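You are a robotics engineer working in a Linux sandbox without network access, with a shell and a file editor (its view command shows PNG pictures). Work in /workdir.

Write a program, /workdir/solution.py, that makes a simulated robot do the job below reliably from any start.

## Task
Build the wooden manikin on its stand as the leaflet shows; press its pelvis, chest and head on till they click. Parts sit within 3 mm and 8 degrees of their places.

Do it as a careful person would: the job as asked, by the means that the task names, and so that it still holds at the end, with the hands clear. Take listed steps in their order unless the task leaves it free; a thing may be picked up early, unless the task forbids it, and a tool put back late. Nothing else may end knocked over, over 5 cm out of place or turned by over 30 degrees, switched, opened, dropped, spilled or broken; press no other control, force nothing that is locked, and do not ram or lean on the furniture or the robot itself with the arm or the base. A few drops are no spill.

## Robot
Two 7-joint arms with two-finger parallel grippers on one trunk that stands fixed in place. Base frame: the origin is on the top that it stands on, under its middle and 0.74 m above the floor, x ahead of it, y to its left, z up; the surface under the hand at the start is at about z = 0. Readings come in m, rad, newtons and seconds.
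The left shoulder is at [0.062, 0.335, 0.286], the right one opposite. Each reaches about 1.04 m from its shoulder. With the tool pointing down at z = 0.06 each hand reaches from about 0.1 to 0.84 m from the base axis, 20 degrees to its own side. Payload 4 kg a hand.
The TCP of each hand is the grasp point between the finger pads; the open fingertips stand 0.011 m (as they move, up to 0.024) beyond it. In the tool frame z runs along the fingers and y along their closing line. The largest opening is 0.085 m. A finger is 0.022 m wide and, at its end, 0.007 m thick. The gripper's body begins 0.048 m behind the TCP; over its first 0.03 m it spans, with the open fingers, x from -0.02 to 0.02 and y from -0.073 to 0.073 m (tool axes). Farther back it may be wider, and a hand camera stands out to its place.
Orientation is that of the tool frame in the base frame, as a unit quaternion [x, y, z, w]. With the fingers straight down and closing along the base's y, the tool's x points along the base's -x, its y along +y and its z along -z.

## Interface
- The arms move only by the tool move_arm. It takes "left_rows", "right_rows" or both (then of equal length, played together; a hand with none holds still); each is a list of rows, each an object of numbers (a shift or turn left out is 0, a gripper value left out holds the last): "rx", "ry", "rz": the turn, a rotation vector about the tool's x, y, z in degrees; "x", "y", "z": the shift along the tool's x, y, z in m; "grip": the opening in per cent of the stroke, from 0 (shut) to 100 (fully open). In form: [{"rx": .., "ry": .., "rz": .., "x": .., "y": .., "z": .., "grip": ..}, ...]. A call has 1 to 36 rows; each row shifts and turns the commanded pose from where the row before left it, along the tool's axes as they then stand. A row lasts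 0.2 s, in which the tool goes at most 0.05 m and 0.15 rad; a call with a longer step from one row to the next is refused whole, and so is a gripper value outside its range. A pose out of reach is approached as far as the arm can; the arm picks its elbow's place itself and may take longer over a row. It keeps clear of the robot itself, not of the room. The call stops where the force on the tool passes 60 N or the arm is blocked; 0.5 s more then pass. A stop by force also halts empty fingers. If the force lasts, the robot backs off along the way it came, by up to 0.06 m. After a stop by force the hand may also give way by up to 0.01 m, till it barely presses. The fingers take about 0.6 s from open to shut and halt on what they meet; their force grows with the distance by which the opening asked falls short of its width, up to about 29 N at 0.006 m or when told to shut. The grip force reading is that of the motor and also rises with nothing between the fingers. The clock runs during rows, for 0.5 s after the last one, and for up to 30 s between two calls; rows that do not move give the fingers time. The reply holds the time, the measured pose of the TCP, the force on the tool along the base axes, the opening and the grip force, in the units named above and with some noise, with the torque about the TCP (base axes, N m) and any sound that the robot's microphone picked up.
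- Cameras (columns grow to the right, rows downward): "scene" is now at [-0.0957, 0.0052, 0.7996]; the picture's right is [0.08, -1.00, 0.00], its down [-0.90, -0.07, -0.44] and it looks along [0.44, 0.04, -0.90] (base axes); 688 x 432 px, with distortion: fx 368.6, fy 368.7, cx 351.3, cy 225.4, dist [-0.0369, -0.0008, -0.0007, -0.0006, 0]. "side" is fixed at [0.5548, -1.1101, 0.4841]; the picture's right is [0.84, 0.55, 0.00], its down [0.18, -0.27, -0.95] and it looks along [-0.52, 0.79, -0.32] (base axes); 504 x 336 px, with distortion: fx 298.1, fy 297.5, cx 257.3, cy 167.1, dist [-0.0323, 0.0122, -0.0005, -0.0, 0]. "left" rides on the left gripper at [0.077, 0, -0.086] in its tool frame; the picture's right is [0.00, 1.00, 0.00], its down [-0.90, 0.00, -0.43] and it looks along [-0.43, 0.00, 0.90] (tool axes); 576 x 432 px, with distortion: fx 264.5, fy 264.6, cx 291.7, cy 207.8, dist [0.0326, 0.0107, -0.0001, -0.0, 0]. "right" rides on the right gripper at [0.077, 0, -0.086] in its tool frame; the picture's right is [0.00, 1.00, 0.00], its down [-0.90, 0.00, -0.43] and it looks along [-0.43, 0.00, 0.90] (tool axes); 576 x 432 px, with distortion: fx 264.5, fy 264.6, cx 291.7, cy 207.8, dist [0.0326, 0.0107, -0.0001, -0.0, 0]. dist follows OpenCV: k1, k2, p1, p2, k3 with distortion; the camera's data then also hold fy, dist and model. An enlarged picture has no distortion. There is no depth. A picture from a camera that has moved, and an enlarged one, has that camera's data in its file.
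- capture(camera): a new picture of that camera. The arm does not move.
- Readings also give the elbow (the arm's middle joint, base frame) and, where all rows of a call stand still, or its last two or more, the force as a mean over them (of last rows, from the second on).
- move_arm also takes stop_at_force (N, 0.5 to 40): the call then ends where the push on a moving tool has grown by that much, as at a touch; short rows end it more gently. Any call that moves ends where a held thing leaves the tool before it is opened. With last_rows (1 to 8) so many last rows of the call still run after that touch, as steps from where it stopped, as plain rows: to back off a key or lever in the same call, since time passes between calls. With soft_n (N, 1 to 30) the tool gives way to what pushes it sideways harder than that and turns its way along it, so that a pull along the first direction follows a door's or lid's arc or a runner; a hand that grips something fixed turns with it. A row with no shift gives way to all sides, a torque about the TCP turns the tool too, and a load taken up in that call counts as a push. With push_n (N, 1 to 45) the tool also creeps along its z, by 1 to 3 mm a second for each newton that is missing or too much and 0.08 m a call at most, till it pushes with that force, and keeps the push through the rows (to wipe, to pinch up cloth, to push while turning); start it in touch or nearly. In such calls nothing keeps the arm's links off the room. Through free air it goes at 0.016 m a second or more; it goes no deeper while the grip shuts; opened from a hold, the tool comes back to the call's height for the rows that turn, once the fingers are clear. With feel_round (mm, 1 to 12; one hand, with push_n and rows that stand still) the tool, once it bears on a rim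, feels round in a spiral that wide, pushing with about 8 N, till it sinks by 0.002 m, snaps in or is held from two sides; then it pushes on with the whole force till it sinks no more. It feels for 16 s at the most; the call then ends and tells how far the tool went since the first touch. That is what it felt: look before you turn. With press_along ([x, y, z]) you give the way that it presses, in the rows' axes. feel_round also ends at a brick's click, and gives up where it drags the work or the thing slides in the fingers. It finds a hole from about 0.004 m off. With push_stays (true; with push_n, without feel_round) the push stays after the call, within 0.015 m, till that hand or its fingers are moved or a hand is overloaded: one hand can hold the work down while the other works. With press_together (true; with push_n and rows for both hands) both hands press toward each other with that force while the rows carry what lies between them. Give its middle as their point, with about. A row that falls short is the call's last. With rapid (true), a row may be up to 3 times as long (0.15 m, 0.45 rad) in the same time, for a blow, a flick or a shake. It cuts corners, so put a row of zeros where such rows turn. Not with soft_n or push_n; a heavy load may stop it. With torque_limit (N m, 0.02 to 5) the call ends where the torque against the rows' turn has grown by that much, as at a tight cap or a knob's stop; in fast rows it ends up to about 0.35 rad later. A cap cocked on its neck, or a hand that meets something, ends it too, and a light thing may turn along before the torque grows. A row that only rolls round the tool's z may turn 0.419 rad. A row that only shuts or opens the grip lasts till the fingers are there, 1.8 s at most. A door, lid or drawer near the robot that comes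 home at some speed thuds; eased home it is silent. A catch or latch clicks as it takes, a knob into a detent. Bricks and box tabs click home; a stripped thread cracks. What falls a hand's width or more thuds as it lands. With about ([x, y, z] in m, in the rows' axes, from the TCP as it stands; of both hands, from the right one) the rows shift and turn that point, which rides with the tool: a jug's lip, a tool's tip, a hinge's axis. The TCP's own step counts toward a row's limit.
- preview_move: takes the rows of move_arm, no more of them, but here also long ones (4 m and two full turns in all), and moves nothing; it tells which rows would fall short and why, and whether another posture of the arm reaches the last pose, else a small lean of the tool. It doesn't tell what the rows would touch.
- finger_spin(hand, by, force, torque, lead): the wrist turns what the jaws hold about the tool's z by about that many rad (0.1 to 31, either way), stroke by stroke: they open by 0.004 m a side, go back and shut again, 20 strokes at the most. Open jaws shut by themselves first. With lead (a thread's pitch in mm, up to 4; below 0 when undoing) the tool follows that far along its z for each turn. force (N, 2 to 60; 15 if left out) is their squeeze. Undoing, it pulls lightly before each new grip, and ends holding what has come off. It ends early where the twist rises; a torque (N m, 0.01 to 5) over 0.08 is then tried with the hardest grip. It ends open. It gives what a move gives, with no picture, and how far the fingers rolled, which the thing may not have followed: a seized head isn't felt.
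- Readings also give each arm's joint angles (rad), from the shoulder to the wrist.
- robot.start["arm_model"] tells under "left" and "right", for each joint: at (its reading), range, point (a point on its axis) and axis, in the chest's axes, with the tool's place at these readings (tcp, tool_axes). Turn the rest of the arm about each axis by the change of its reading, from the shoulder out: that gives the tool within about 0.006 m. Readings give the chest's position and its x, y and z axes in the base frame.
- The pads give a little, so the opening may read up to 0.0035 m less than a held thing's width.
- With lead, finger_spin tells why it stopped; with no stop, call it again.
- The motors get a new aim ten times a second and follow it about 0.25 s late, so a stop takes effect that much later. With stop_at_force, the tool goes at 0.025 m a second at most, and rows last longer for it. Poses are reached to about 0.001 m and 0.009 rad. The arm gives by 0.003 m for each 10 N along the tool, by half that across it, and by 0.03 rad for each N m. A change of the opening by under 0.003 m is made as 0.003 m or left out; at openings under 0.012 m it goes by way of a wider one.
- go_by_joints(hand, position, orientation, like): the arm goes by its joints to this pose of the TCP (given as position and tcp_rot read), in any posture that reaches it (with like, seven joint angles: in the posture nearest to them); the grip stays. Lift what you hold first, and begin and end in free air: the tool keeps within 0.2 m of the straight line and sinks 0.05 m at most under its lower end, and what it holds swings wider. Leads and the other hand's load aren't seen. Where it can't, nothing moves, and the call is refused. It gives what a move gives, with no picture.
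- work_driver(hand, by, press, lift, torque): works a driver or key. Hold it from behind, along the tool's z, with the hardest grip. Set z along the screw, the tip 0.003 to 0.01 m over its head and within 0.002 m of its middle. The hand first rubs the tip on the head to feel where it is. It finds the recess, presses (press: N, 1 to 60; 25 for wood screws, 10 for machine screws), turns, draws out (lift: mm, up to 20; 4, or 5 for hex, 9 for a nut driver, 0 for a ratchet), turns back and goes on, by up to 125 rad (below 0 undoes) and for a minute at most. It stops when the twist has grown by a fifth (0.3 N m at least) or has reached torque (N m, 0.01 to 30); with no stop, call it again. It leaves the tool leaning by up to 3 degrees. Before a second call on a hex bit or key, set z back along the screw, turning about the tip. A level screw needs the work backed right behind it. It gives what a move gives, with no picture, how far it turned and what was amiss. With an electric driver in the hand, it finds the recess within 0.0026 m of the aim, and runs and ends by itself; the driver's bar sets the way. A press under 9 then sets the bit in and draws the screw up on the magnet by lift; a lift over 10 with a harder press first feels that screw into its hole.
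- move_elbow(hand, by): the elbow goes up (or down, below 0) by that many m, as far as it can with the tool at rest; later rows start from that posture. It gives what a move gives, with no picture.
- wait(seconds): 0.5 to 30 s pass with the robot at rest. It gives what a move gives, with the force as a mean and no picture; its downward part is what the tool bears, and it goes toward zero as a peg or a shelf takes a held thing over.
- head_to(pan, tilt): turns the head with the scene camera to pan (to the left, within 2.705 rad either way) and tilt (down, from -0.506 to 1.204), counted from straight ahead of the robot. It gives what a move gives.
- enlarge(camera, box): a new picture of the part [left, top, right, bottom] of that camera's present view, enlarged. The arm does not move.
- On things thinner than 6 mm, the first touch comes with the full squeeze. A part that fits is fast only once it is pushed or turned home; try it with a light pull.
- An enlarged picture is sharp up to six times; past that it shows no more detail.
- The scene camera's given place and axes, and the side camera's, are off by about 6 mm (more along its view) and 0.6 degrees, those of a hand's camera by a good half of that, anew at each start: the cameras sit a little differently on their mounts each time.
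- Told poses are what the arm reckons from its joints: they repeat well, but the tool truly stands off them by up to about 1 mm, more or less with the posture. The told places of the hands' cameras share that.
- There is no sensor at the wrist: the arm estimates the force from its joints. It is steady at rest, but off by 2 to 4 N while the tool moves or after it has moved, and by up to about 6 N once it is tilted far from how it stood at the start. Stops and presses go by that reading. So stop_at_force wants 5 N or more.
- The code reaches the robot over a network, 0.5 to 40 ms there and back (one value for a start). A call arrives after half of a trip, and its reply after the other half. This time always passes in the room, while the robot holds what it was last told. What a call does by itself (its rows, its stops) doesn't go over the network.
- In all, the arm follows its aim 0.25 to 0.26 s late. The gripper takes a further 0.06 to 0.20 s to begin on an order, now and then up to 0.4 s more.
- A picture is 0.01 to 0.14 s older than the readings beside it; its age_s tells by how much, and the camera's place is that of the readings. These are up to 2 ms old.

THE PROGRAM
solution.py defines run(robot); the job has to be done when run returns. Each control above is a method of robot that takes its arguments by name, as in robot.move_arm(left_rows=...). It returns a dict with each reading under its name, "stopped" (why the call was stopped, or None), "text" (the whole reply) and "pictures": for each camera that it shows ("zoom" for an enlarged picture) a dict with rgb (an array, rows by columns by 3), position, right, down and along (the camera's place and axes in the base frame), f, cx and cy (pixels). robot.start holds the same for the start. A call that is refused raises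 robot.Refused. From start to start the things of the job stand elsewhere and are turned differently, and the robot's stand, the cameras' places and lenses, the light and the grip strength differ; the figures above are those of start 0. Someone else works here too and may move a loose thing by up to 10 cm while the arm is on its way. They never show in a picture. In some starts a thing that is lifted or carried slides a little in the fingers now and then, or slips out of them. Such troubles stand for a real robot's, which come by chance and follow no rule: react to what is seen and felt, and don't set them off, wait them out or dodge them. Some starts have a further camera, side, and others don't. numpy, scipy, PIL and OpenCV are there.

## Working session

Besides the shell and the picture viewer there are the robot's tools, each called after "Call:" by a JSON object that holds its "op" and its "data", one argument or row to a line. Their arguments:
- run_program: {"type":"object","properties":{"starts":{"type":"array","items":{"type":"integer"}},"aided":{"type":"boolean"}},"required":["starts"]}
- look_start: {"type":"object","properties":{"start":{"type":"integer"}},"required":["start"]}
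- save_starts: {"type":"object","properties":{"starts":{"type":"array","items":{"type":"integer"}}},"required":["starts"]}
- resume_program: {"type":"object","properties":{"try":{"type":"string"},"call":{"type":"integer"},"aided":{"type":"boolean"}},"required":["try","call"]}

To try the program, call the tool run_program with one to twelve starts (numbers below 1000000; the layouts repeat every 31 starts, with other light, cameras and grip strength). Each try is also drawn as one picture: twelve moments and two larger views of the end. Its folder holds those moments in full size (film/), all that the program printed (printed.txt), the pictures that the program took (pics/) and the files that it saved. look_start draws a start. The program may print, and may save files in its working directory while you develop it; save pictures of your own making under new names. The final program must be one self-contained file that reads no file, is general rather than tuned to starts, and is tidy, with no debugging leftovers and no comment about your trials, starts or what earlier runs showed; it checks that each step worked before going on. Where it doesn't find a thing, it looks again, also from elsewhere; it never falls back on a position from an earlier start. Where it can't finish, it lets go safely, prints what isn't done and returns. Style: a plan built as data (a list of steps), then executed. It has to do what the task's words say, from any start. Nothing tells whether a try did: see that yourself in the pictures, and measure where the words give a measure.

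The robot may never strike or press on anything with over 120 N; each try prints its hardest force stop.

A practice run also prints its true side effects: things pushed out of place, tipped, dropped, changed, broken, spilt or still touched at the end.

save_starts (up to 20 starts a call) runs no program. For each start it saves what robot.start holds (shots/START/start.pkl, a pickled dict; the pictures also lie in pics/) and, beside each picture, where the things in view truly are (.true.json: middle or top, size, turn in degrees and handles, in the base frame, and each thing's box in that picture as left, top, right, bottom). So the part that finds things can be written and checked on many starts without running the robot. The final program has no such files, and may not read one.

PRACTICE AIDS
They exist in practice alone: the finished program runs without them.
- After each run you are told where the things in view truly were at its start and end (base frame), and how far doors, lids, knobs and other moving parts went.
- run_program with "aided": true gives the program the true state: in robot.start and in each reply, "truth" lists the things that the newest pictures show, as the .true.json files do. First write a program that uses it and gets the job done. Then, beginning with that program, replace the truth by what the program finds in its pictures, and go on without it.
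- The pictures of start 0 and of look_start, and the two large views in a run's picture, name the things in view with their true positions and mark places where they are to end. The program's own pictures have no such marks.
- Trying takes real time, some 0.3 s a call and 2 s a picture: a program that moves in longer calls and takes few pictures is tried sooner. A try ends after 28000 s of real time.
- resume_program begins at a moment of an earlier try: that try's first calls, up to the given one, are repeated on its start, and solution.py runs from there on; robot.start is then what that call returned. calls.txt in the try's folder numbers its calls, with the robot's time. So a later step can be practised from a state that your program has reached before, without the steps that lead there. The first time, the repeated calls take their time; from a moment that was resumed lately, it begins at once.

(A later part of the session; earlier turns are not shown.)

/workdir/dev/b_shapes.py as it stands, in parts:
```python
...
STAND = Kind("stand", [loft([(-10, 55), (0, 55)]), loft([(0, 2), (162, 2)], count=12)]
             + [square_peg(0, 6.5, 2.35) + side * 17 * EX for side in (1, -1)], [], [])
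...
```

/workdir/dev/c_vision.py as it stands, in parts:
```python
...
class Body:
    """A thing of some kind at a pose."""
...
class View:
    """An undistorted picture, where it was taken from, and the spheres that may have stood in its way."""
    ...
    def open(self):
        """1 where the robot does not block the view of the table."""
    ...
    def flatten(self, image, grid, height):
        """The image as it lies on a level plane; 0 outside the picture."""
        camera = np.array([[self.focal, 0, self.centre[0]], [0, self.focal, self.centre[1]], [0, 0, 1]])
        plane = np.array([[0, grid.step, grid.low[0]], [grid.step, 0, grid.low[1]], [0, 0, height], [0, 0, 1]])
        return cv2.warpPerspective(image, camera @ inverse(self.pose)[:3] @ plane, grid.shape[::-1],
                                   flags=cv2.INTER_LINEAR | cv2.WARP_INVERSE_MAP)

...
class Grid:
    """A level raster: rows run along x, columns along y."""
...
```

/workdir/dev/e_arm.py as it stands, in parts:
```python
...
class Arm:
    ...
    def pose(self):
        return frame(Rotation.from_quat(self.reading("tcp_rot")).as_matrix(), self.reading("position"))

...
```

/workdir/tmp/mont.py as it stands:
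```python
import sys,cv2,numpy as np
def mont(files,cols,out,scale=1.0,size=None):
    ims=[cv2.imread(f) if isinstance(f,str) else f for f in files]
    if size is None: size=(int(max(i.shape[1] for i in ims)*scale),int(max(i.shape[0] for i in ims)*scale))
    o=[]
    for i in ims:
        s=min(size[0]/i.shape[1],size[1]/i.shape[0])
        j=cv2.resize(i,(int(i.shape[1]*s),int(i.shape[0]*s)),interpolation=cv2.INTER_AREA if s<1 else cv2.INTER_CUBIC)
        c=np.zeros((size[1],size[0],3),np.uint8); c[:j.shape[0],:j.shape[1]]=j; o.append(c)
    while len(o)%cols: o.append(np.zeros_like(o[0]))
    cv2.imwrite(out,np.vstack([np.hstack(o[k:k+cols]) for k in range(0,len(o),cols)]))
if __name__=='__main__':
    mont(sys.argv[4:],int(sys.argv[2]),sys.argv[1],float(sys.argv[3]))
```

Call:
{"op": "run_program", "data": {
  "starts": [2,4,5,6,7,8,9,10,11,12,13,14]
}}

```text
start 2: the program ran to its end; ended at 229 s after 71 calls; force stops 0; side effects: none; picture: runs/011_start2/film.png
truly, at the start (base frame, m): manikin foot middle [0.09, 0.259, 0.016], turned 91.0 degrees; manikin shin middle [0.123, 0.095, 0.014], turned -81.0 degrees; manikin thigh middle [0.115, 0.063, 0.036], turned -9.0 degrees; manikin foot middle [0.336, -0.095, 0.007], turned -81.0 degrees; manikin shin middle [0.396, -0.034, 0.036], turned 34.0 degrees; manikin thigh middle [0.114, -0.242, 0.036], turned -38.0 degrees; manikin waist middle [0.129, 0.215, 0.009], turned 137.0 degrees; manikin upper arm middle [0.142, 0.308, 0.014], turned 106.0 degrees; manikin forearm middle [0.236, -0.244, 0.052], turned -88.0 degrees; manikin upper arm middle [0.192, -0.337, 0.021], turned 93.0 degrees; manikin forearm middle [0.238, -0.314, 0.052], turned -88.0 degrees; manikin pelvis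 middle [0.199, 0.257, 0.027], turned -37.0 degrees; manikin chest middle [0.38, -0.305, 0.017], turned -10.0 degrees; manikin head middle [0.39, 0.138, 0.014], turned 74.0 degrees; manikin leaflet middle [0.542, 0.011, 0.133], turned -88.0 degrees; ball and cone sketch middle [0.36, -0.68, 0.053], turned -90.0 degrees
truly, at the end (base frame, m): manikin foot middle [0.09, 0.259, 0.016], turned 91.0 degrees; manikin shin middle [0.123, 0.095, 0.014], turned -81.0 degrees; manikin thigh middle [0.115, 0.063, 0.036], turned -9.0 degrees; manikin foot middle [0.336, -0.095, 0.007], turned -81.0 degrees; manikin shin middle [0.396, -0.034, 0.036], turned 34.0 degrees; manikin thigh middle [0.114, -0.242, 0.036], turned -38.0 degrees; manikin waist middle [0.129, 0.215, 0.009], turned 137.0 degrees; manikin upper arm middle [0.142, 0.308, 0.014], turned 106.0 degrees; manikin forearm middle [0.236, -0.244, 0.052], turned -88.0 degrees; manikin upper arm middle [0.192, -0.337, 0.021], turned 93.0 degrees; manikin forearm middle [0.238, -0.314, 0.052], turned -88.0 degrees; manikin pelvis middle [0.199, 0.257, 0.027], turned -37.0 degrees; manikin chest middle [0.38, -0.305, 0.017], turned -10.0 degrees; manikin head middle [0.39, 0.138, 0.014], turned 74.0 degrees; acrylic pane middle [0.28, -0.68, 0.053], turned -90.0 degrees; peg board middle [0.239, 0.193, 0.021], turned -88.0 degrees

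start 4: the program ran to its end; ended at 263 s after 80 calls; force stops 0; side effects: none; picture: runs/011_start4/film.png
truly, at the start (base frame, m): manikin foot middle [0.16, 0.02, 0.016], turned -153.0 degrees; manikin shin middle [0.127, -0.038, 0.036], turned -107.0 degrees; manikin thigh middle [0.234, 0.293, 0.05], turned -178.0 degrees; manikin foot middle [0.246, -0.206, 0.016], turned 113.0 degrees; manikin shin middle [0.413, -0.024, 0.036], turned 36.0 degrees; manikin thigh middle [0.406, 0.263, 0.036], turned 113.0 degrees; manikin waist middle [0.293, 0.376, 0.023], turned 55.0 degrees; manikin upper arm middle [0.132, 0.17, 0.008], turned -154.0 degrees; manikin forearm middle [0.281, -0.053, 0.052], turned -90.0 degrees; manikin upper arm middle [0.203, -0.115, 0.022], turned -105.0 degrees; manikin forearm middle [0.281, -0.123, 0.052], turned -90.0 degrees; manikin pelvis middle [0.142, 0.453, 0.013], turned 137.0 degrees; manikin chest middle [0.433, 0.166, 0.017], turned -59.0 degrees; manikin head middle [0.389, 0.369, 0.014], turned -61.0 degrees; manikin leaflet middle [0.577, 0.177, 0.133], turned -85.0 degrees; peg board middle [0.283, -0.05, 0.021], turned -90.0 degrees
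truly, at the end (base frame, m): manikin foot middle [0.16, 0.02, 0.016], turned -153.0 degrees; manikin shin middle [0.127, -0.038, 0.036], turned -107.0 degrees; manikin thigh middle [0.234, 0.293, 0.05], turned -178.0 degrees; manikin foot middle [0.246, -0.206, 0.016], turned 113.0 degrees; manikin shin middle [0.413, -0.024, 0.036], turned 36.0 degrees; manikin thigh middle [0.406, 0.263, 0.036], turned 113.0 degrees; manikin waist middle [0.293, 0.376, 0.023], turned 55.0 degrees; manikin upper arm middle [0.132, 0.17, 0.008], turned -154.0 degrees; manikin forearm middle [0.281, -0.053, 0.052], turned -90.0 degrees; manikin upper arm middle [0.203, -0.115, 0.022], turned -105.0 degrees; manikin forearm middle [0.281, -0.123, 0.052], turned -90.0 degrees; manikin pelvis middle [0.142, 0.453, 0.013], turned 137.0 degrees; manikin chest middle [0.433, 0.166, 0.017], turned -59.0 degrees; manikin head middle [0.389, 0.369, 0.014], turned -61.0 degrees; peg board middle [0.252, 0.361, 0.021], turned -100.0 degrees; frame side middle [0.297, -0.71, 0.051], turned 0.0 degrees

start 5: the program ran to its end; ended at 252 s after 86 calls; force stops 0; side effects: none; picture: runs/011_start5/film.png
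truly, at the start (base frame, m): manikin foot middle [0.262, 0.169, 0.03], turned -170.0 degrees; manikin shin middle [0.433, 0.252, 0.036], turned 48.0 degrees; manikin thigh middle [0.244, 0.238, 0.05], turned 63.0 degrees; manikin foot middle [0.381, -0.125, 0.03], turned 161.0 degrees; manikin shin middle [0.136, -0.246, 0.036], turned -78.0 degrees; manikin thigh middle [0.232, -0.202, 0.05], turned -158.0 degrees; manikin waist middle [0.129, 0.212, 0.009], turned -28.0 degrees; manikin upper arm middle [0.163, 0.289, 0.008], turned -98.0 degrees; manikin forearm middle [0.309, -0.15, 0.052], turned -78.0 degrees; manikin upper arm middle [0.395, -0.187, 0.021], turned -148.0 degrees; manikin forearm middle [0.323, -0.219, 0.052], turned -78.0 degrees; manikin pelvis middle [0.217, 0.389, 0.013], turned -100.0 degrees; manikin chest middle [0.122, -0.115, 0.017], turned -125.0 degrees; manikin head middle [0.392, 0.135, 0.014], turned 161.0 degrees; manikin leaflet middle [0.591, -0.018, 0.133], turned -97.0 degrees; peg board middle [0.311, -0.147, 0.021], turned -78.0 degrees
truly, at the end (base frame, m): manikin foot middle [0.262, 0.169, 0.03], turned -170.0 degrees; manikin shin middle [0.433, 0.252, 0.036], turned 48.0 degrees; manikin thigh middle [0.244, 0.238, 0.05], turned 63.0 degrees; manikin foot middle [0.381, -0.125, 0.03], turned 161.0 degrees; manikin shin middle [0.136, -0.246, 0.036], turned -78.0 degrees; manikin thigh middle [0.232, -0.202, 0.05], turned -158.0 degrees; manikin waist middle [0.129, 0.212, 0.009], turned -28.0 degrees; manikin upper arm middle [0.163, 0.289, 0.008], turned -98.0 degrees; manikin forearm middle [0.309, -0.15, 0.052], turned -78.0 degrees; manikin upper arm middle [0.395, -0.187, 0.021], turned -148.0 degrees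; manikin forearm middle [0.323, -0.219, 0.052], turned -78.0 degrees; manikin pelvis middle [0.217, 0.389, 0.013], turned -100.0 degrees; manikin chest middle [0.122, -0.115, 0.017], turned -125.0 degrees; manikin head middle [0.392, 0.135, 0.014], turned 161.0 degrees; acrylic pane middle [0.33, -0.63, 0.053], turned -90.0 degrees; peg board middle [0.283, 0.23, 0.021], turned -90.0 degrees

start 6: the program ran to its end; ended at 263 s after 80 calls; force stops 0; side effects: none; picture: runs/011_start6/film.png
truly, at the start (base frame, m): manikin foot middle [0.314, 0.274, 0.03], turned -18.0 degrees; manikin shin middle [0.436, 0.332, 0.036], turned -156.0 degrees; manikin thigh middle [0.283, 0.394, 0.05], turned 150.0 degrees; manikin foot middle [0.416, -0.139, 0.016], turned 22.0 degrees; manikin shin middle [0.163, 0.307, 0.036], turned -77.0 degrees; manikin thigh middle [0.168, 0.033, 0.036], turned -114.0 degrees; manikin waist middle [0.414, 0.277, 0.009], turned 14.0 degrees; manikin upper arm middle [0.137, 0.091, 0.008], turned 153.0 degrees; manikin forearm middle [0.281, -0.053, 0.052], turned -90.0 degrees; manikin upper arm middle [0.401, 0.16, 0.008], turned 160.0 degrees; manikin forearm middle [0.281, -0.123, 0.052], turned -90.0 degrees; manikin pelvis middle [0.355, 0.482, 0.013], turned 174.0 degrees; manikin chest middle [0.403, -0.039, 0.017], turned -2.0 degrees; manikin head middle [0.244, 0.33, 0.028], turned 17.0 degrees; peg board middle [0.286, 0.346, 0.021], turned -91.0 degrees; peg board middle [0.283, -0.05, 0.021], turned -90.0 degrees
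truly, at the end (base frame, m): manikin foot middle [0.314, 0.274, 0.03], turned -18.0 degrees; manikin shin middle [0.436, 0.332, 0.036], turned -156.0 degrees; manikin thigh middle [0.283, 0.394, 0.05], turned 150.0 degrees; manikin foot middle [0.416, -0.139, 0.016], turned 22.0 degrees; manikin shin middle [0.163, 0.307, 0.036], turned -77.0 degrees; manikin thigh middle [0.168, 0.033, 0.036], turned -114.0 degrees; manikin waist middle [0.414, 0.277, 0.009], turned 14.0 degrees; manikin upper arm middle [0.137, 0.091, 0.008], turned 153.0 degrees; manikin forearm middle [0.281, -0.053, 0.052], turned -90.0 degrees; manikin upper arm middle [0.401, 0.16, 0.008], turned 160.0 degrees; manikin forearm middle [0.281, -0.123, 0.052], turned -90.0 degrees; manikin pelvis middle [0.355, 0.482, 0.013], turned 174.0 degrees; manikin chest middle [0.403, -0.039, 0.017], turned -2.0 degrees; manikin head middle [0.244, 0.33, 0.028], turned 17.0 degrees; frame side middle [0.297, -0.71, 0.051], turned 0.0 degrees; peg board middle [0.286, 0.346, 0.021], turned -91.0 degrees

start 7: the program ran to its end; ended at 251 s after 84 calls; force stops 0; side effects: none; picture: runs/011_start7/film.png
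truly, at the start (base frame, m): manikin foot middle [0.33, 0.227, 0.03], turned -9.0 degrees; manikin shin middle [0.395, 0.176, 0.036], turned 68.0 degrees; manikin thigh middle [0.149, 0.214, 0.036], turned -124.0 degrees; manikin foot middle [0.316, -0.072, 0.03], turned -148.0 degrees; manikin shin middle [0.284, -0.275, 0.036], turned -172.0 degrees; manikin thigh middle [0.165, -0.069, 0.036], turned 11.0 degrees; manikin waist middle [0.388, 0.233, 0.015], turned -177.0 degrees; manikin upper arm middle [0.168, 0.347, 0.008], turned 94.0 degrees; manikin forearm middle [0.292, -0.166, 0.052], turned -89.0 degrees; manikin upper arm middle [0.23, -0.256, 0.021], turned -107.0 degrees; manikin forearm middle [0.293, -0.236, 0.052], turned -89.0 degrees; manikin pelvis middle [0.113, 0.034, 0.013], turned -40.0 degrees; manikin chest middle [0.425, 0.02, 0.017], turned 94.0 degrees; manikin head middle [0.292, 0.395, 0.014], turned 103.0 degrees; manikin leaflet middle [0.58, 0.117, 0.133], turned -90.0 degrees; peg board middle [0.294, -0.163, 0.021], turned -89.0 degrees
truly, at the end (base frame, m): manikin foot middle [0.33, 0.227, 0.03], turned -9.0 degrees; manikin shin middle [0.395, 0.176, 0.036], turned 68.0 degrees; manikin thigh middle [0.149, 0.214, 0.036], turned -124.0 degrees; manikin foot middle [0.316, -0.072, 0.03], turned -148.0 degrees; manikin shin middle [0.284, -0.275, 0.036], turned -172.0 degrees; manikin thigh middle [0.165, -0.069, 0.036], turned 11.0 degrees; manikin waist middle [0.388, 0.233, 0.015], turned -177.0 degrees; manikin upper arm middle [0.168, 0.347, 0.008], turned 94.0 degrees; manikin forearm middle [0.292, -0.166, 0.052], turned -89.0 degrees; manikin upper arm middle [0.23, -0.256, 0.021], turned -107.0 degrees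; manikin forearm middle [0.293, -0.236, 0.052], turned -89.0 degrees; manikin pelvis middle [0.113, 0.034, 0.013], turned -40.0 degrees; manikin chest middle [0.425, 0.02, 0.017], turned 94.0 degrees; manikin head middle [0.292, 0.395, 0.014], turned 103.0 degrees; acrylic pane middle [0.33, -0.63, 0.053], turned -90.0 degrees; peg board middle [0.283, 0.23, 0.021], turned -90.0 degrees

start 8: the program ran to its end; ended at 265 s after 84 calls; force stops 0; side effects: none; picture: runs/011_start8/film.png
truly, at the start (base frame, m): manikin foot middle [0.361, 0.506, 0.016], turned -54.0 degrees; manikin shin middle [0.348, 0.611, 0.05], turned 61.0 degrees; manikin thigh middle [0.125, 0.586, 0.036], turned 72.0 degrees; manikin foot middle [0.256, 0.11, 0.016], turned 82.0 degrees; manikin shin middle [0.333, 0.183, 0.05], turned -84.0 degrees; manikin thigh middle [0.124, 0.214, 0.036], turned -76.0 degrees; manikin waist middle [0.247, 0.776, 0.009], turned -180.0 degrees; manikin upper arm middle [0.358, 0.767, 0.008], turned -168.0 degrees; manikin forearm middle [0.296, 0.244, 0.052], turned -89.0 degrees; manikin upper arm middle [0.418, 0.185, 0.008], turned -94.0 degrees; manikin forearm middle [0.297, 0.174, 0.052], turned -89.0 degrees; manikin pelvis middle [0.208, 0.534, 0.027], turned 19.0 degrees; manikin chest middle [0.356, 0.393, 0.017], turned 97.0 degrees; manikin head middle [0.305, 0.711, 0.028], turned -34.0 degrees; top rail middle [0.288, -0.075, 0.007], turned 0.0 degrees; window mount middle [0.37, -0.23, 0.053], turned -90.0 degrees
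truly, at the end (base frame, m): manikin foot middle [0.361, 0.506, 0.016], turned -54.0 degrees; manikin shin middle [0.348, 0.611, 0.05], turned 61.0 degrees; manikin thigh middle [0.125, 0.586, 0.036], turned 72.0 degrees; manikin foot middle [0.256, 0.11, 0.016], turned 82.0 degrees; manikin shin middle [0.333, 0.183, 0.05], turned -84.0 degrees; manikin thigh middle [0.124, 0.214, 0.036], turned -76.0 degrees; manikin waist middle [0.247, 0.776, 0.009], turned -180.0 degrees; manikin upper arm middle [0.358, 0.767, 0.008], turned -168.0 degrees; manikin forearm middle [0.296, 0.244, 0.052], turned -89.0 degrees; manikin upper arm middle [0.418, 0.185, 0.008], turned -94.0 degrees; manikin forearm middle [0.297, 0.174, 0.052], turned -89.0 degrees; manikin pelvis middle [0.208, 0.534, 0.027], turned 19.0 degrees; manikin chest middle [0.356, 0.393, 0.017], turned 97.0 degrees; manikin head middle [0.305, 0.711, 0.028], turned -34.0 degrees; peg board middle [0.283, 0.63, 0.021], turned -90.0 degrees; frame side middle [0.297, -0.475, 0.051], turned 0.0 degrees

start 9: the program ran to its end; ended at 273 s after 87 calls; force stops 0; side effects: none; picture: runs/011_start9/film.png
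truly, at the start (base frame, m): manikin foot middle [0.403, 0.086, 0.016], turned -158.0 degrees; manikin shin middle [0.364, 0.308, 0.05], turned -26.0 degrees; manikin thigh middle [0.136, 0.011, 0.036], turned 82.0 degrees; manikin foot middle [0.259, -0.19, 0.016], turned -38.0 degrees; manikin shin middle [0.149, 0.081, 0.036], turned 149.0 degrees; manikin thigh middle [0.247, 0.011, 0.05], turned 85.0 degrees; manikin waist middle [0.376, 0.469, 0.009], turned 130.0 degrees; manikin upper arm middle [0.282, 0.254, 0.022], turned -87.0 degrees; manikin forearm middle [0.297, -0.056, 0.052], turned -90.0 degrees; manikin upper arm middle [0.153, 0.206, 0.008], turned 118.0 degrees; manikin forearm middle [0.296, -0.126, 0.052], turned -90.0 degrees; manikin pelvis middle [0.243, 0.397, 0.027], turned -119.0 degrees; manikin chest middle [0.152, -0.122, 0.017], turned 26.0 degrees; manikin head middle [0.39, 0.194, 0.014], turned -32.0 degrees; peg board middle [0.299, -0.053, 0.021], turned -90.0 degrees; manikin stand middle [0.25, 0.14, 0.086], turned -90.0 degrees
truly, at the end (base frame, m): manikin foot middle [0.403, 0.086, 0.016], turned -158.0 degrees; manikin shin middle [0.364, 0.308, 0.05], turned -26.0 degrees; manikin thigh middle [0.136, 0.011, 0.036], turned 82.0 degrees; manikin foot middle [0.259, -0.19, 0.016], turned -38.0 degrees; manikin shin middle [0.149, 0.081, 0.036], turned 149.0 degrees; manikin thigh middle [0.247, 0.011, 0.05], turned 85.0 degrees; manikin waist middle [0.376, 0.469, 0.009], turned 130.0 degrees; manikin upper arm middle [0.282, 0.254, 0.022], turned -87.0 degrees; manikin forearm middle [0.297, -0.056, 0.052], turned -90.0 degrees; manikin upper arm middle [0.153, 0.206, 0.008], turned 118.0 degrees; manikin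 forearm middle [0.296, -0.126, 0.052], turned -90.0 degrees; manikin pelvis middle [0.243, 0.397, 0.027], turned -119.0 degrees; manikin chest middle [0.152, -0.122, 0.017], turned 26.0 degrees; manikin head middle [0.39, 0.194, 0.014], turned -32.0 degrees; frame side middle [0.297, -0.71, 0.051], turned 0.0 degrees; peg board middle [0.302, 0.328, 0.021], turned -92.0 degrees

start 10: the program ran to its end; ended at 246 s after 76 calls; force stops 0; side effects: none; picture: runs/011_start10/film.png
truly, at the start (base frame, m): manikin foot middle [0.392, 0.505, 0.016], turned -151.0 degrees; manikin shin middle [0.427, 0.394, 0.036], turned -151.0 degrees; manikin thigh middle [0.319, 0.689, 0.05], turned 129.0 degrees; manikin foot middle [0.405, 0.577, 0.016], turned -147.0 degrees; manikin shin middle [0.335, 0.422, 0.036], turned -163.0 degrees; manikin thigh middle [0.331, 0.357, 0.011], turned -60.0 degrees; manikin waist middle [0.17, 0.621, 0.009], turned 9.0 degrees; manikin upper arm middle [0.263, 0.793, 0.008], turned 34.0 degrees; manikin forearm middle [0.263, 0.228, 0.052], turned -90.0 degrees; manikin upper arm middle [0.397, 0.147, 0.008], turned 87.0 degrees; manikin forearm middle [0.262, 0.158, 0.052], turned -90.0 degrees; manikin pelvis middle [0.174, 0.554, 0.015], turned -154.0 degrees; manikin chest middle [0.394, 0.269, 0.017], turned -53.0 degrees; manikin head middle [0.152, 0.705, 0.014], turned -176.0 degrees; top rail middle [0.288, -0.075, 0.007], turned 0.0 degrees; window mount middle [0.37, -0.23, 0.053], turned -90.0 degrees
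truly, at the end (base frame, m): manikin foot middle [0.392, 0.505, 0.016], turned -151.0 degrees; manikin shin middle [0.427, 0.394, 0.036], turned -151.0 degrees; manikin thigh middle [0.319, 0.689, 0.05], turned 129.0 degrees; manikin foot middle [0.405, 0.577, 0.016], turned -147.0 degrees; manikin shin middle [0.335, 0.422, 0.036], turned -163.0 degrees; manikin thigh middle [0.331, 0.357, 0.011], turned -60.0 degrees; manikin waist middle [0.17, 0.621, 0.009], turned 9.0 degrees; manikin upper arm middle [0.263, 0.793, 0.008], turned 34.0 degrees; manikin forearm middle [0.263, 0.228, 0.052], turned -90.0 degrees; manikin upper arm middle [0.397, 0.147, 0.008], turned 87.0 degrees; manikin forearm middle [0.262, 0.158, 0.052], turned -90.0 degrees; manikin pelvis middle [0.174, 0.554, 0.015], turned -154.0 degrees; manikin chest middle [0.394, 0.269, 0.017], turned -53.0 degrees; manikin head middle [0.152, 0.705, 0.014], turned -176.0 degrees; peg board middle [0.283, 0.63, 0.021], turned -90.0 degrees; frame side middle [0.297, -0.475, 0.051], turned 0.0 degrees

start 11: the program ran to its end; ended at 227 s after 69 calls; force stops 0; side effects: none; picture: runs/011_start11/film.png
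truly, at the start (base frame, m): manikin foot middle [0.394, 0.199, 0.016], turned -26.0 degrees; manikin shin middle [0.423, -0.149, 0.036], turned -176.0 degrees; manikin thigh middle [0.176, 0.313, 0.036], turned -177.0 degrees; manikin foot middle [0.404, 0.006, 0.016], turned 22.0 degrees; manikin shin middle [0.145, -0.077, 0.036], turned 106.0 degrees; manikin thigh middle [0.273, -0.379, 0.05], turned -79.0 degrees; manikin waist middle [0.144, 0.165, 0.009], turned -59.0 degrees; manikin upper arm middle [0.252, 0.313, 0.008], turned -23.0 degrees; manikin forearm middle [0.246, -0.266, 0.052], turned -111.0 degrees; manikin upper arm middle [0.147, -0.344, 0.015], turned -80.0 degrees; manikin forearm middle [0.22, -0.331, 0.052], turned -111.0 degrees; manikin pelvis middle [0.116, 0.206, 0.013], turned -42.0 degrees; manikin chest middle [0.122, -0.192, 0.017], turned 33.0 degrees; manikin head middle [0.421, -0.068, 0.014], turned 55.0 degrees; peg board middle [0.283, 0.18, 0.021], turned -90.0 degrees; manikin leaflet middle [0.595, -0.058, 0.133], turned -87.0 degrees
truly, at the end (base frame, m): manikin foot middle [0.394, 0.199, 0.016], turned -26.0 degrees; manikin shin middle [0.423, -0.149, 0.036], turned -176.0 degrees; manikin thigh middle [0.176, 0.313, 0.036], turned -177.0 degrees; manikin foot middle [0.404, 0.006, 0.016], turned 22.0 degrees; manikin shin middle [0.145, -0.077, 0.036], turned 106.0 degrees; manikin thigh middle [0.273, -0.379, 0.05], turned -79.0 degrees; manikin waist middle [0.144, 0.165, 0.009], turned -59.0 degrees; manikin upper arm middle [0.252, 0.313, 0.008], turned -23.0 degrees; manikin forearm middle [0.246, -0.266, 0.052], turned -111.0 degrees; manikin upper arm middle [0.147, -0.344, 0.015], turned -80.0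 degrees; manikin forearm middle [0.22, -0.331, 0.052], turned -111.0 degrees; manikin pelvis middle [0.116, 0.206, 0.013], turned -42.0 degrees; manikin chest middle [0.122, -0.192, 0.017], turned 33.0 degrees; manikin head middle [0.421, -0.068, 0.014], turned 55.0 degrees; peg board middle [0.283, 0.18, 0.021], turned -90.0 degrees; acrylic pane middle [0.33, -0.68, 0.053], turned -90.0 degrees

start 12: the program ran to its end; ended at 237 s after 73 calls; force stops 0; side effects: none; picture: runs/011_start12/film.png
truly, at the start (base frame, m): manikin foot middle [0.157, 0.579, 0.016], turned 143.0 degrees; manikin shin middle [0.443, 0.339, 0.036], turned 44.0 degrees; manikin thigh middle [0.393, 0.467, 0.036], turned 37.0 degrees; manikin foot middle [0.408, 0.18, 0.016], turned -72.0 degrees; manikin shin middle [0.35, 0.181, 0.05], turned -4.0 degrees; manikin thigh middle [0.409, 0.255, 0.011], turned -98.0 degrees; manikin waist middle [0.165, 0.442, 0.009], turned 96.0 degrees; manikin upper arm middle [0.404, 0.627, 0.008], turned 55.0 degrees; manikin forearm middle [0.281, 0.247, 0.052], turned -90.0 degrees; manikin upper arm middle [0.399, 0.38, 0.008], turned 104.0 degrees; manikin forearm middle [0.281, 0.177, 0.052], turned -90.0 degrees; manikin pelvis middle [0.384, 0.762, 0.013], turned 122.0 degrees; manikin chest middle [0.143, 0.207, 0.017], turned -97.0 degrees; manikin head middle [0.121, 0.7, 0.014], turned 158.0 degrees; peg board middle [0.283, 0.63, 0.021], turned -90.0 degrees; top rail middle [0.288, -0.075, 0.007], turned 0.0 degrees
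truly, at the end (base frame, m): manikin foot middle [0.157, 0.579, 0.016], turned 143.0 degrees; manikin shin middle [0.443, 0.339, 0.036], turned 44.0 degrees; manikin thigh middle [0.393, 0.467, 0.036], turned 37.0 degrees; manikin foot middle [0.408, 0.18, 0.016], turned -72.0 degrees; manikin shin middle [0.35, 0.181, 0.05], turned -4.0 degrees; manikin thigh middle [0.409, 0.255, 0.011], turned -98.0 degrees; manikin waist middle [0.165, 0.442, 0.009], turned 96.0 degrees; manikin upper arm middle [0.404, 0.627, 0.008], turned 55.0 degrees; manikin forearm middle [0.281, 0.247, 0.052], turned -90.0 degrees; manikin upper arm middle [0.399, 0.38, 0.008], turned 104.0 degrees; manikin forearm middle [0.281, 0.177, 0.052], turned -90.0 degrees; manikin pelvis middle [0.384, 0.762, 0.013], turned 122.0 degrees; manikin chest middle [0.143, 0.207, 0.017], turned -97.0 degrees; manikin head middle [0.121, 0.7, 0.014], turned 158.0 degrees; peg board middle [0.283, 0.63, 0.021], turned -90.0 degrees; frame side middle [0.297, -0.475, 0.051], turned 0.0 degrees

start 13: the program ran to its end; ended at 291 s after 80 calls; force stops 0; side effects: none; picture: runs/011_start13/film.png
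truly, at the start (base frame, m): manikin foot middle [0.119, -0.005, 0.016], turned 7.0 degrees; manikin shin middle [0.42, 0.159, 0.036], turned 172.0 degrees; manikin thigh middle [0.439, 0.029, 0.036], turned -87.0 degrees; manikin foot middle [0.114, -0.114, 0.016], turned -66.0 degrees; manikin shin middle [0.388, -0.236, 0.036], turned -161.0 degrees; manikin thigh middle [0.438, 0.106, 0.036], turned 60.0 degrees; manikin waist middle [0.154, 0.287, 0.009], turned 31.0 degrees; manikin upper arm middle [0.365, -0.035, 0.008], turned -87.0 degrees; manikin forearm middle [0.285, -0.25, 0.052], turned -97.0 degrees; manikin upper arm middle [0.176, -0.32, 0.011], turned 83.0 degrees; manikin forearm middle [0.276, -0.319, 0.052], turned -97.0 degrees; manikin pelvis middle [0.109, 0.033, 0.013], turned -10.0 degrees; manikin chest middle [0.138, -0.195, 0.017], turned -93.0 degrees; manikin head middle [0.343, 0.329, 0.014], turned -161.0 degrees; manikin leaflet middle [0.578, -0.018, 0.133], turned -87.0 degrees; top rail middle [0.288, -0.525, 0.007], turned 0.0 degrees
truly, at the end (base frame, m): manikin foot middle [0.119, -0.005, 0.016], turned 7.0 degrees; manikin shin middle [0.42, 0.159, 0.036], turned 172.0 degrees; manikin thigh middle [0.439, 0.029, 0.036], turned -87.0 degrees; manikin foot middle [0.114, -0.114, 0.016], turned -66.0 degrees; manikin shin middle [0.388, -0.236, 0.036], turned -161.0 degrees; manikin thigh middle [0.438, 0.106, 0.036], turned 60.0 degrees; manikin waist middle [0.154, 0.287, 0.009], turned 31.0 degrees; manikin upper arm middle [0.365, -0.035, 0.008], turned -87.0 degrees; manikin forearm middle [0.285, -0.25, 0.052], turned -97.0 degrees; manikin upper arm middle [0.176, -0.32, 0.011], turned 83.0 degrees; manikin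 forearm middle [0.276, -0.319, 0.052], turned -97.0 degrees; manikin pelvis middle [0.109, 0.033, 0.013], turned -10.0 degrees; manikin chest middle [0.138, -0.195, 0.017], turned -93.0 degrees; manikin head middle [0.343, 0.329, 0.014], turned -161.0 degrees; acrylic pane middle [0.33, -0.68, 0.053], turned -90.0 degrees; peg board middle [0.283, 0.18, 0.021], turned -90.0 degrees

start 14: the program ran to its end; ended at 181 s after 69 calls; force stops 0; side effects: none; picture: runs/011_start14/film.png
truly, at the start (base frame, m): manikin foot middle [0.155, 0.833, 0.016], turned -62.0 degrees; manikin shin middle [0.348, 0.548, 0.036], turned 55.0 degrees; manikin thigh middle [0.375, 0.599, 0.036], turned 100.0 degrees; manikin foot middle [0.168, 0.271, 0.016], turned 158.0 degrees; manikin shin middle [0.424, 0.373, 0.036], turned 117.0 degrees; manikin upper arm middle [0.296, 0.733, 0.022], turned -33.0 degrees; manikin forearm middle [0.281, 0.347, 0.052], turned -90.0 degrees; manikin upper arm middle [0.355, 0.253, 0.021], turned -109.0 degrees; manikin forearm middle [0.281, 0.277, 0.052], turned -90.0 degrees; manikin pelvis middle [0.236, 0.882, 0.013], turned 91.0 degrees; manikin chest middle [0.416, 0.494, 0.017], turned -70.0 degrees; manikin head middle [0.418, 0.674, 0.014], turned 110.0 degrees; top rail middle [0.288, 0.025, 0.007], turned 0.0 degrees; window mount middle [0.37, -0.13, 0.053], turned -90.0 degrees; ball and cone sketch middle [0.41, -0.13, 0.053], turned -90.0 degrees; acrylic pane middle [0.33, -0.13, 0.053], turned -90.0 degrees
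truly, at the end (base frame, m): manikin foot middle [0.155, 0.833, 0.016], turned -62.0 degrees; manikin shin middle [0.348, 0.548, 0.036], turned 55.0 degrees; manikin thigh middle [0.375, 0.599, 0.036], turned 100.0 degrees; manikin foot middle [0.168, 0.271, 0.016], turned 158.0 degrees; manikin shin middle [0.424, 0.373, 0.036], turned 117.0 degrees; manikin waist middle [0.148, 0.597, 0.009], turned 176.0 degrees; manikin upper arm middle [0.296, 0.733, 0.022], turned -33.0 degrees; manikin forearm middle [0.281, 0.347, 0.052], turned -90.0 degrees; manikin upper arm middle [0.355, 0.253, 0.021], turned -109.0 degrees; manikin forearm middle [0.281, 0.277, 0.052], turned -90.0 degrees; manikin pelvis middle [0.236, 0.882, 0.013], turned 91.0 degrees; manikin chest middle [0.416, 0.494, 0.017], turned -70.0 degrees; manikin head middle [0.418, 0.674, 0.014], turned 110.0 degrees; peg board middle [0.283, 0.73, 0.021], turned -90.0 degrees
```

```bash
cd /workdir/runs; for d in 011*; do echo $d; cut -c1-110 $d/log.txt | grep -v '^ *[0-9.]* \(raised\|right\|left\)' | grep -v '^ *[-0-9. ]*\]' ; done
```

```text
011_start10
   7.3 stand [0.2473 0.4396 0.01  ] -89.67820595555385
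  69.4 ls 7 [ 2.4233 -0.5729 -2.2893  5.8727  1.1344 -1.1836  2.5541  0.3706  0.4566 -4.7219] [ 0.202  -0.0487
 120.5 ls 7 [-2.0712  0.3782  6.257  -0.72    4.3591  8.462   0.1511 -0.0796  0.0887 -2.1646] [-0.0244  0.1567
 139.9 views 16
011_start11
   5.2 stand [ 0.2457 -0.0091  0.01  ] -90.33458217964707
  37.9 ls 7 [-2.1903 -1.1321 -6.7191 -0.9786  3.3845 -4.9705  3.6134 -1.0234  1.0044  5.6566] [-0.0426 -0.6398
  90.3 ls 6 [-5.8014  1.3519  2.9611  3.3829 -1.0509  1.4605  0.1527 -0.2514  0.7275 -3.7492] [ 1.8549  0.8737
 112.3 views 16
011_start12
   7.5 stand [0.25   0.4395 0.01  ] -90.01901319240906
  70.4 ls 7 [-1.4253  0.1176 -4.0495  1.1515 -0.0697 -2.1032 -0.7682  0.0864 -0.3001  2.0582] [-0.4861 -0.0513
 120.7 ls 6 [-0.3705 -0.8485  2.4503  0.061  -1.3159 -2.0474  0.7909  0.2618  0.4537  0.1333] [ 0.193  -0.0926
 140.5 views 16
011_start13
   7.8 stand [ 0.257  -0.0094  0.01  ] -90.07354161317211
  50.2 ls 8 [ 0.9899  0.9275  0.0852  2.576   9.6343 -1.4754 -6.9259 -0.7152 -0.0694  2.0566] [-0.1007  0.3014
 106.8 ls 8 [-2.3185 -2.2506  1.4407 -3.1306 -4.2987  9.0096  0.2414  0.2293 -0.3938 -4.4941] [ 0.4143  0.2896
 128.4 views 16
011_start14
   8.4 stand [0.2534 0.5368 0.01  ] -90.3135245801746
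  34.8 ls 5 [-3.3549  2.9749  1.0409 -3.4915 -5.4955  0.7897 -2.3793  3.0955 -0.486   7.3697] [ 0.0763 -0.0467
  66.5 ls 7 [ 1.1257  1.2138 -4.1652  9.274  -4.2459 -0.6377 -1.331  -0.3369  1.0792 -5.1184] [ 0.0809 -0.0467
  87.9 views 16
011_start2
   7.6 stand [ 0.2032 -0.0143  0.01  ] -89.56597140815569
  45.9 ls 7 [-0.8303  2.2079 -3.5157 -4.7894  3.4119  7.2932 -3.2764  4.418   0.563  -7.4507] [ 0.3699 -0.3036
  88.1 ls 5 [ 5.9956 -4.2235  3.0326 -6.6789  1.9608  9.5133  0.5585 -0.4431  0.6343 -3.4721] [ 0.2346  0.289 
 114.4 views 16
011_start4
   7.5 stand [0.253  0.1382 0.01  ] -89.89506720871002
  70.3 ls 7 [ 0.4363  1.2449 -0.6418 -4.0441 -3.6804  3.4782 -2.6917  1.9823 -0.0143 -4.6094] [-0.5116  0.6111
  99.1 ls 6 [-1.4696 -0.0747 -4.6196  3.3508 -1.3323  1.283  -0.5525 -0.0923  0.2195  3.873 ] [-0.2056  0.1033
 122.4 views 16
011_start5
   4.5 stand [0.2487 0.0397 0.01  ] -89.84691220275134
  35.5 ls 6 [-0.9401  0.5035  1.1324  1.8785  0.3788 -0.9941  1.5872  0.3268 -0.0728 -4.1623] [-0.1754  0.0153
  88.7 ls 8 [-0.7261 -2.8263  4.1547 -6.4198 -4.0708  3.2956 -0.2838 -0.3545  0.2368  0.3228] [ 0.6063  0.0113
 117.1 views 16
011_start6
   6.8 stand [0.2529 0.1356 0.01  ] -90.27480039459182
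  77.3 ls 7 [ 5.2759  0.1078 -7.1083  3.2944  3.043   6.334  -2.0041  3.8664  0.4592  3.0997] [ 0.0995 -0.0583
 109.9 ls 6 [-5.0685 -3.1018 -0.5745  5.5158  4.2855  1.6473 -1.3637  0.4408  1.1618 -4.9491] [ 0.687  -0.4398
 134.2 views 16
011_start7
   6.6 stand [0.247  0.0409 0.01  ] -90.33758343303782
  38.2 ls 6 [ 3.337   3.2743 -2.9412 -2.9417 -2.3705  4.4243  3.4927 -0.2254  0.7559  6.2426] [-0.1862 -0.1839
  87.2 ls 8 [-1.1232  0.9066  7.4752  4.0748 -2.0343 -6.9327 -0.2973 -0.7833 -0.2319  0.6813] [-0.0945 -0.0229
 111.0 views 16
011_start8
   7.2 stand [0.2468 0.4425 0.01  ] -89.95180983598642
  71.1 ls 7 [-2.2236  2.4166  1.2532 -1.7262  2.2418 -2.9193  2.6418 -2.6538  0.0454  0.4126] [ 0.1018 -0.1518
 122.1 ls 6 [ 0.7957  2.032  -3.7418 -1.2906  5.7899  1.0032  0.1689  0.1469  0.923  -0.0195] [-0.083  -0.0304
 143.9 views 16
011_start9
   8.1 stand [0.2472 0.1382 0.01  ] -90.27626596711578
  85.2 ls 7 [-0.211   0.7628 -0.265   1.5187 -5.1464  3.3877  2.5459  1.9217  0.0216  3.4419] [ 0.0985 -0.0232
 120.9 ls 6 [ 0.892  -2.6374 -2.2245  1.1051 -0.6688 -4.7519 -0.4985  0.2822  2.026   1.9474] [-1.0324 -0.9825
 146.2 views 16
```

```bash
cd /workdir; cat > tmp/sv.py <<'E'
import sys,pickle,glob,json,time
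sys.path[:0]=['/workdir/dev','/workdir/tmp']
from mont import mont
from c_vision import *
np.set_printoptions(precision=3,suppress=True,linewidth=170)
def load(s):
    d=sorted(glob.glob(f'/workdir/runs/*_start{s}/survey.pkl'))[-1]
    S=pickle.load(open(d,'rb'))
    return [View(v,v['pose'],v['tint'],v['screens']) for v in S['views']],Body(STAND,S['stand'])
def truth(s):
    out={}
    for f in glob.glob(f'/workdir/shots/{s}/pics/*.true.json'):
        t=json.load(open(f))
        for x in t['things']: out[(x['name'],tuple(x['centre']))]=x
    return list(out.values())
E
cat > tmp/h1.py <<'E'
from sv import *
ims=[]
for s in map(int,sys.argv[1:]):
    V,stand=load(s); t=time.time()
    y=stand.pose[1,3]
    g=Grid((0.04,y-0.47),(0.52,y+0.47),0.002)
    H=np.arange(0.001,0.094,0.002)
    vol=np.zeros((len(H),)+g.shape,np.float32); 
    lay=[cv2.merge([v.wood*v.open,v.open]) for v in V]
    for k,h in enumerate(H):
        tot=sum(v.flatten(l,g,h) for v,l in zip(V,lay))
        vol[k]=tot[...,0]/(tot[...,1]+0.3)
        if k==5: cnt=tot[...,1]
    print(s,time.time()-t)
    top=((vol>0.75)*np.arange(1,len(H)+1)[:,None,None]).max(0)
    im=cv2.applyColorMap((top*5).astype(np.uint8),cv2.COLORMAP_JET); im[top==0]=0
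    lay=[cv2.merge([*(v.rgb[...,::-1].astype(np.float32)*v.open[...,None]).transpose(2,0,1),v.open]) for v in V]
    tot=sum(v.flatten(l,g,0.0) for v,l in zip(V,lay))
    ims+=[(tot[...,:3]/(tot[...,3:]+0.01)).astype(np.uint8)[::-1,::-1],cv2.cvtColor((vol.max(0)*255).astype(np.uint8),cv2.COLOR_GRAY2BGR)[::-1,::-1],im[::-1,::-1],cv2.applyColorMap((cnt*25).clip(0,255).astype(np.uint8),cv2.COLORMAP_JET)[::-1,::-1]]
mont(ims,4,'/workdir/tmp/o.png',1)
E
cd tmp; python h1.py 1 2 5 10 13 14
```

```text
1 1.2535853385925293
2 1.2147102355957031
5 1.1850612163543701
10 1.158322811126709
13 1.1980409622192383
14 1.138824224472046
```

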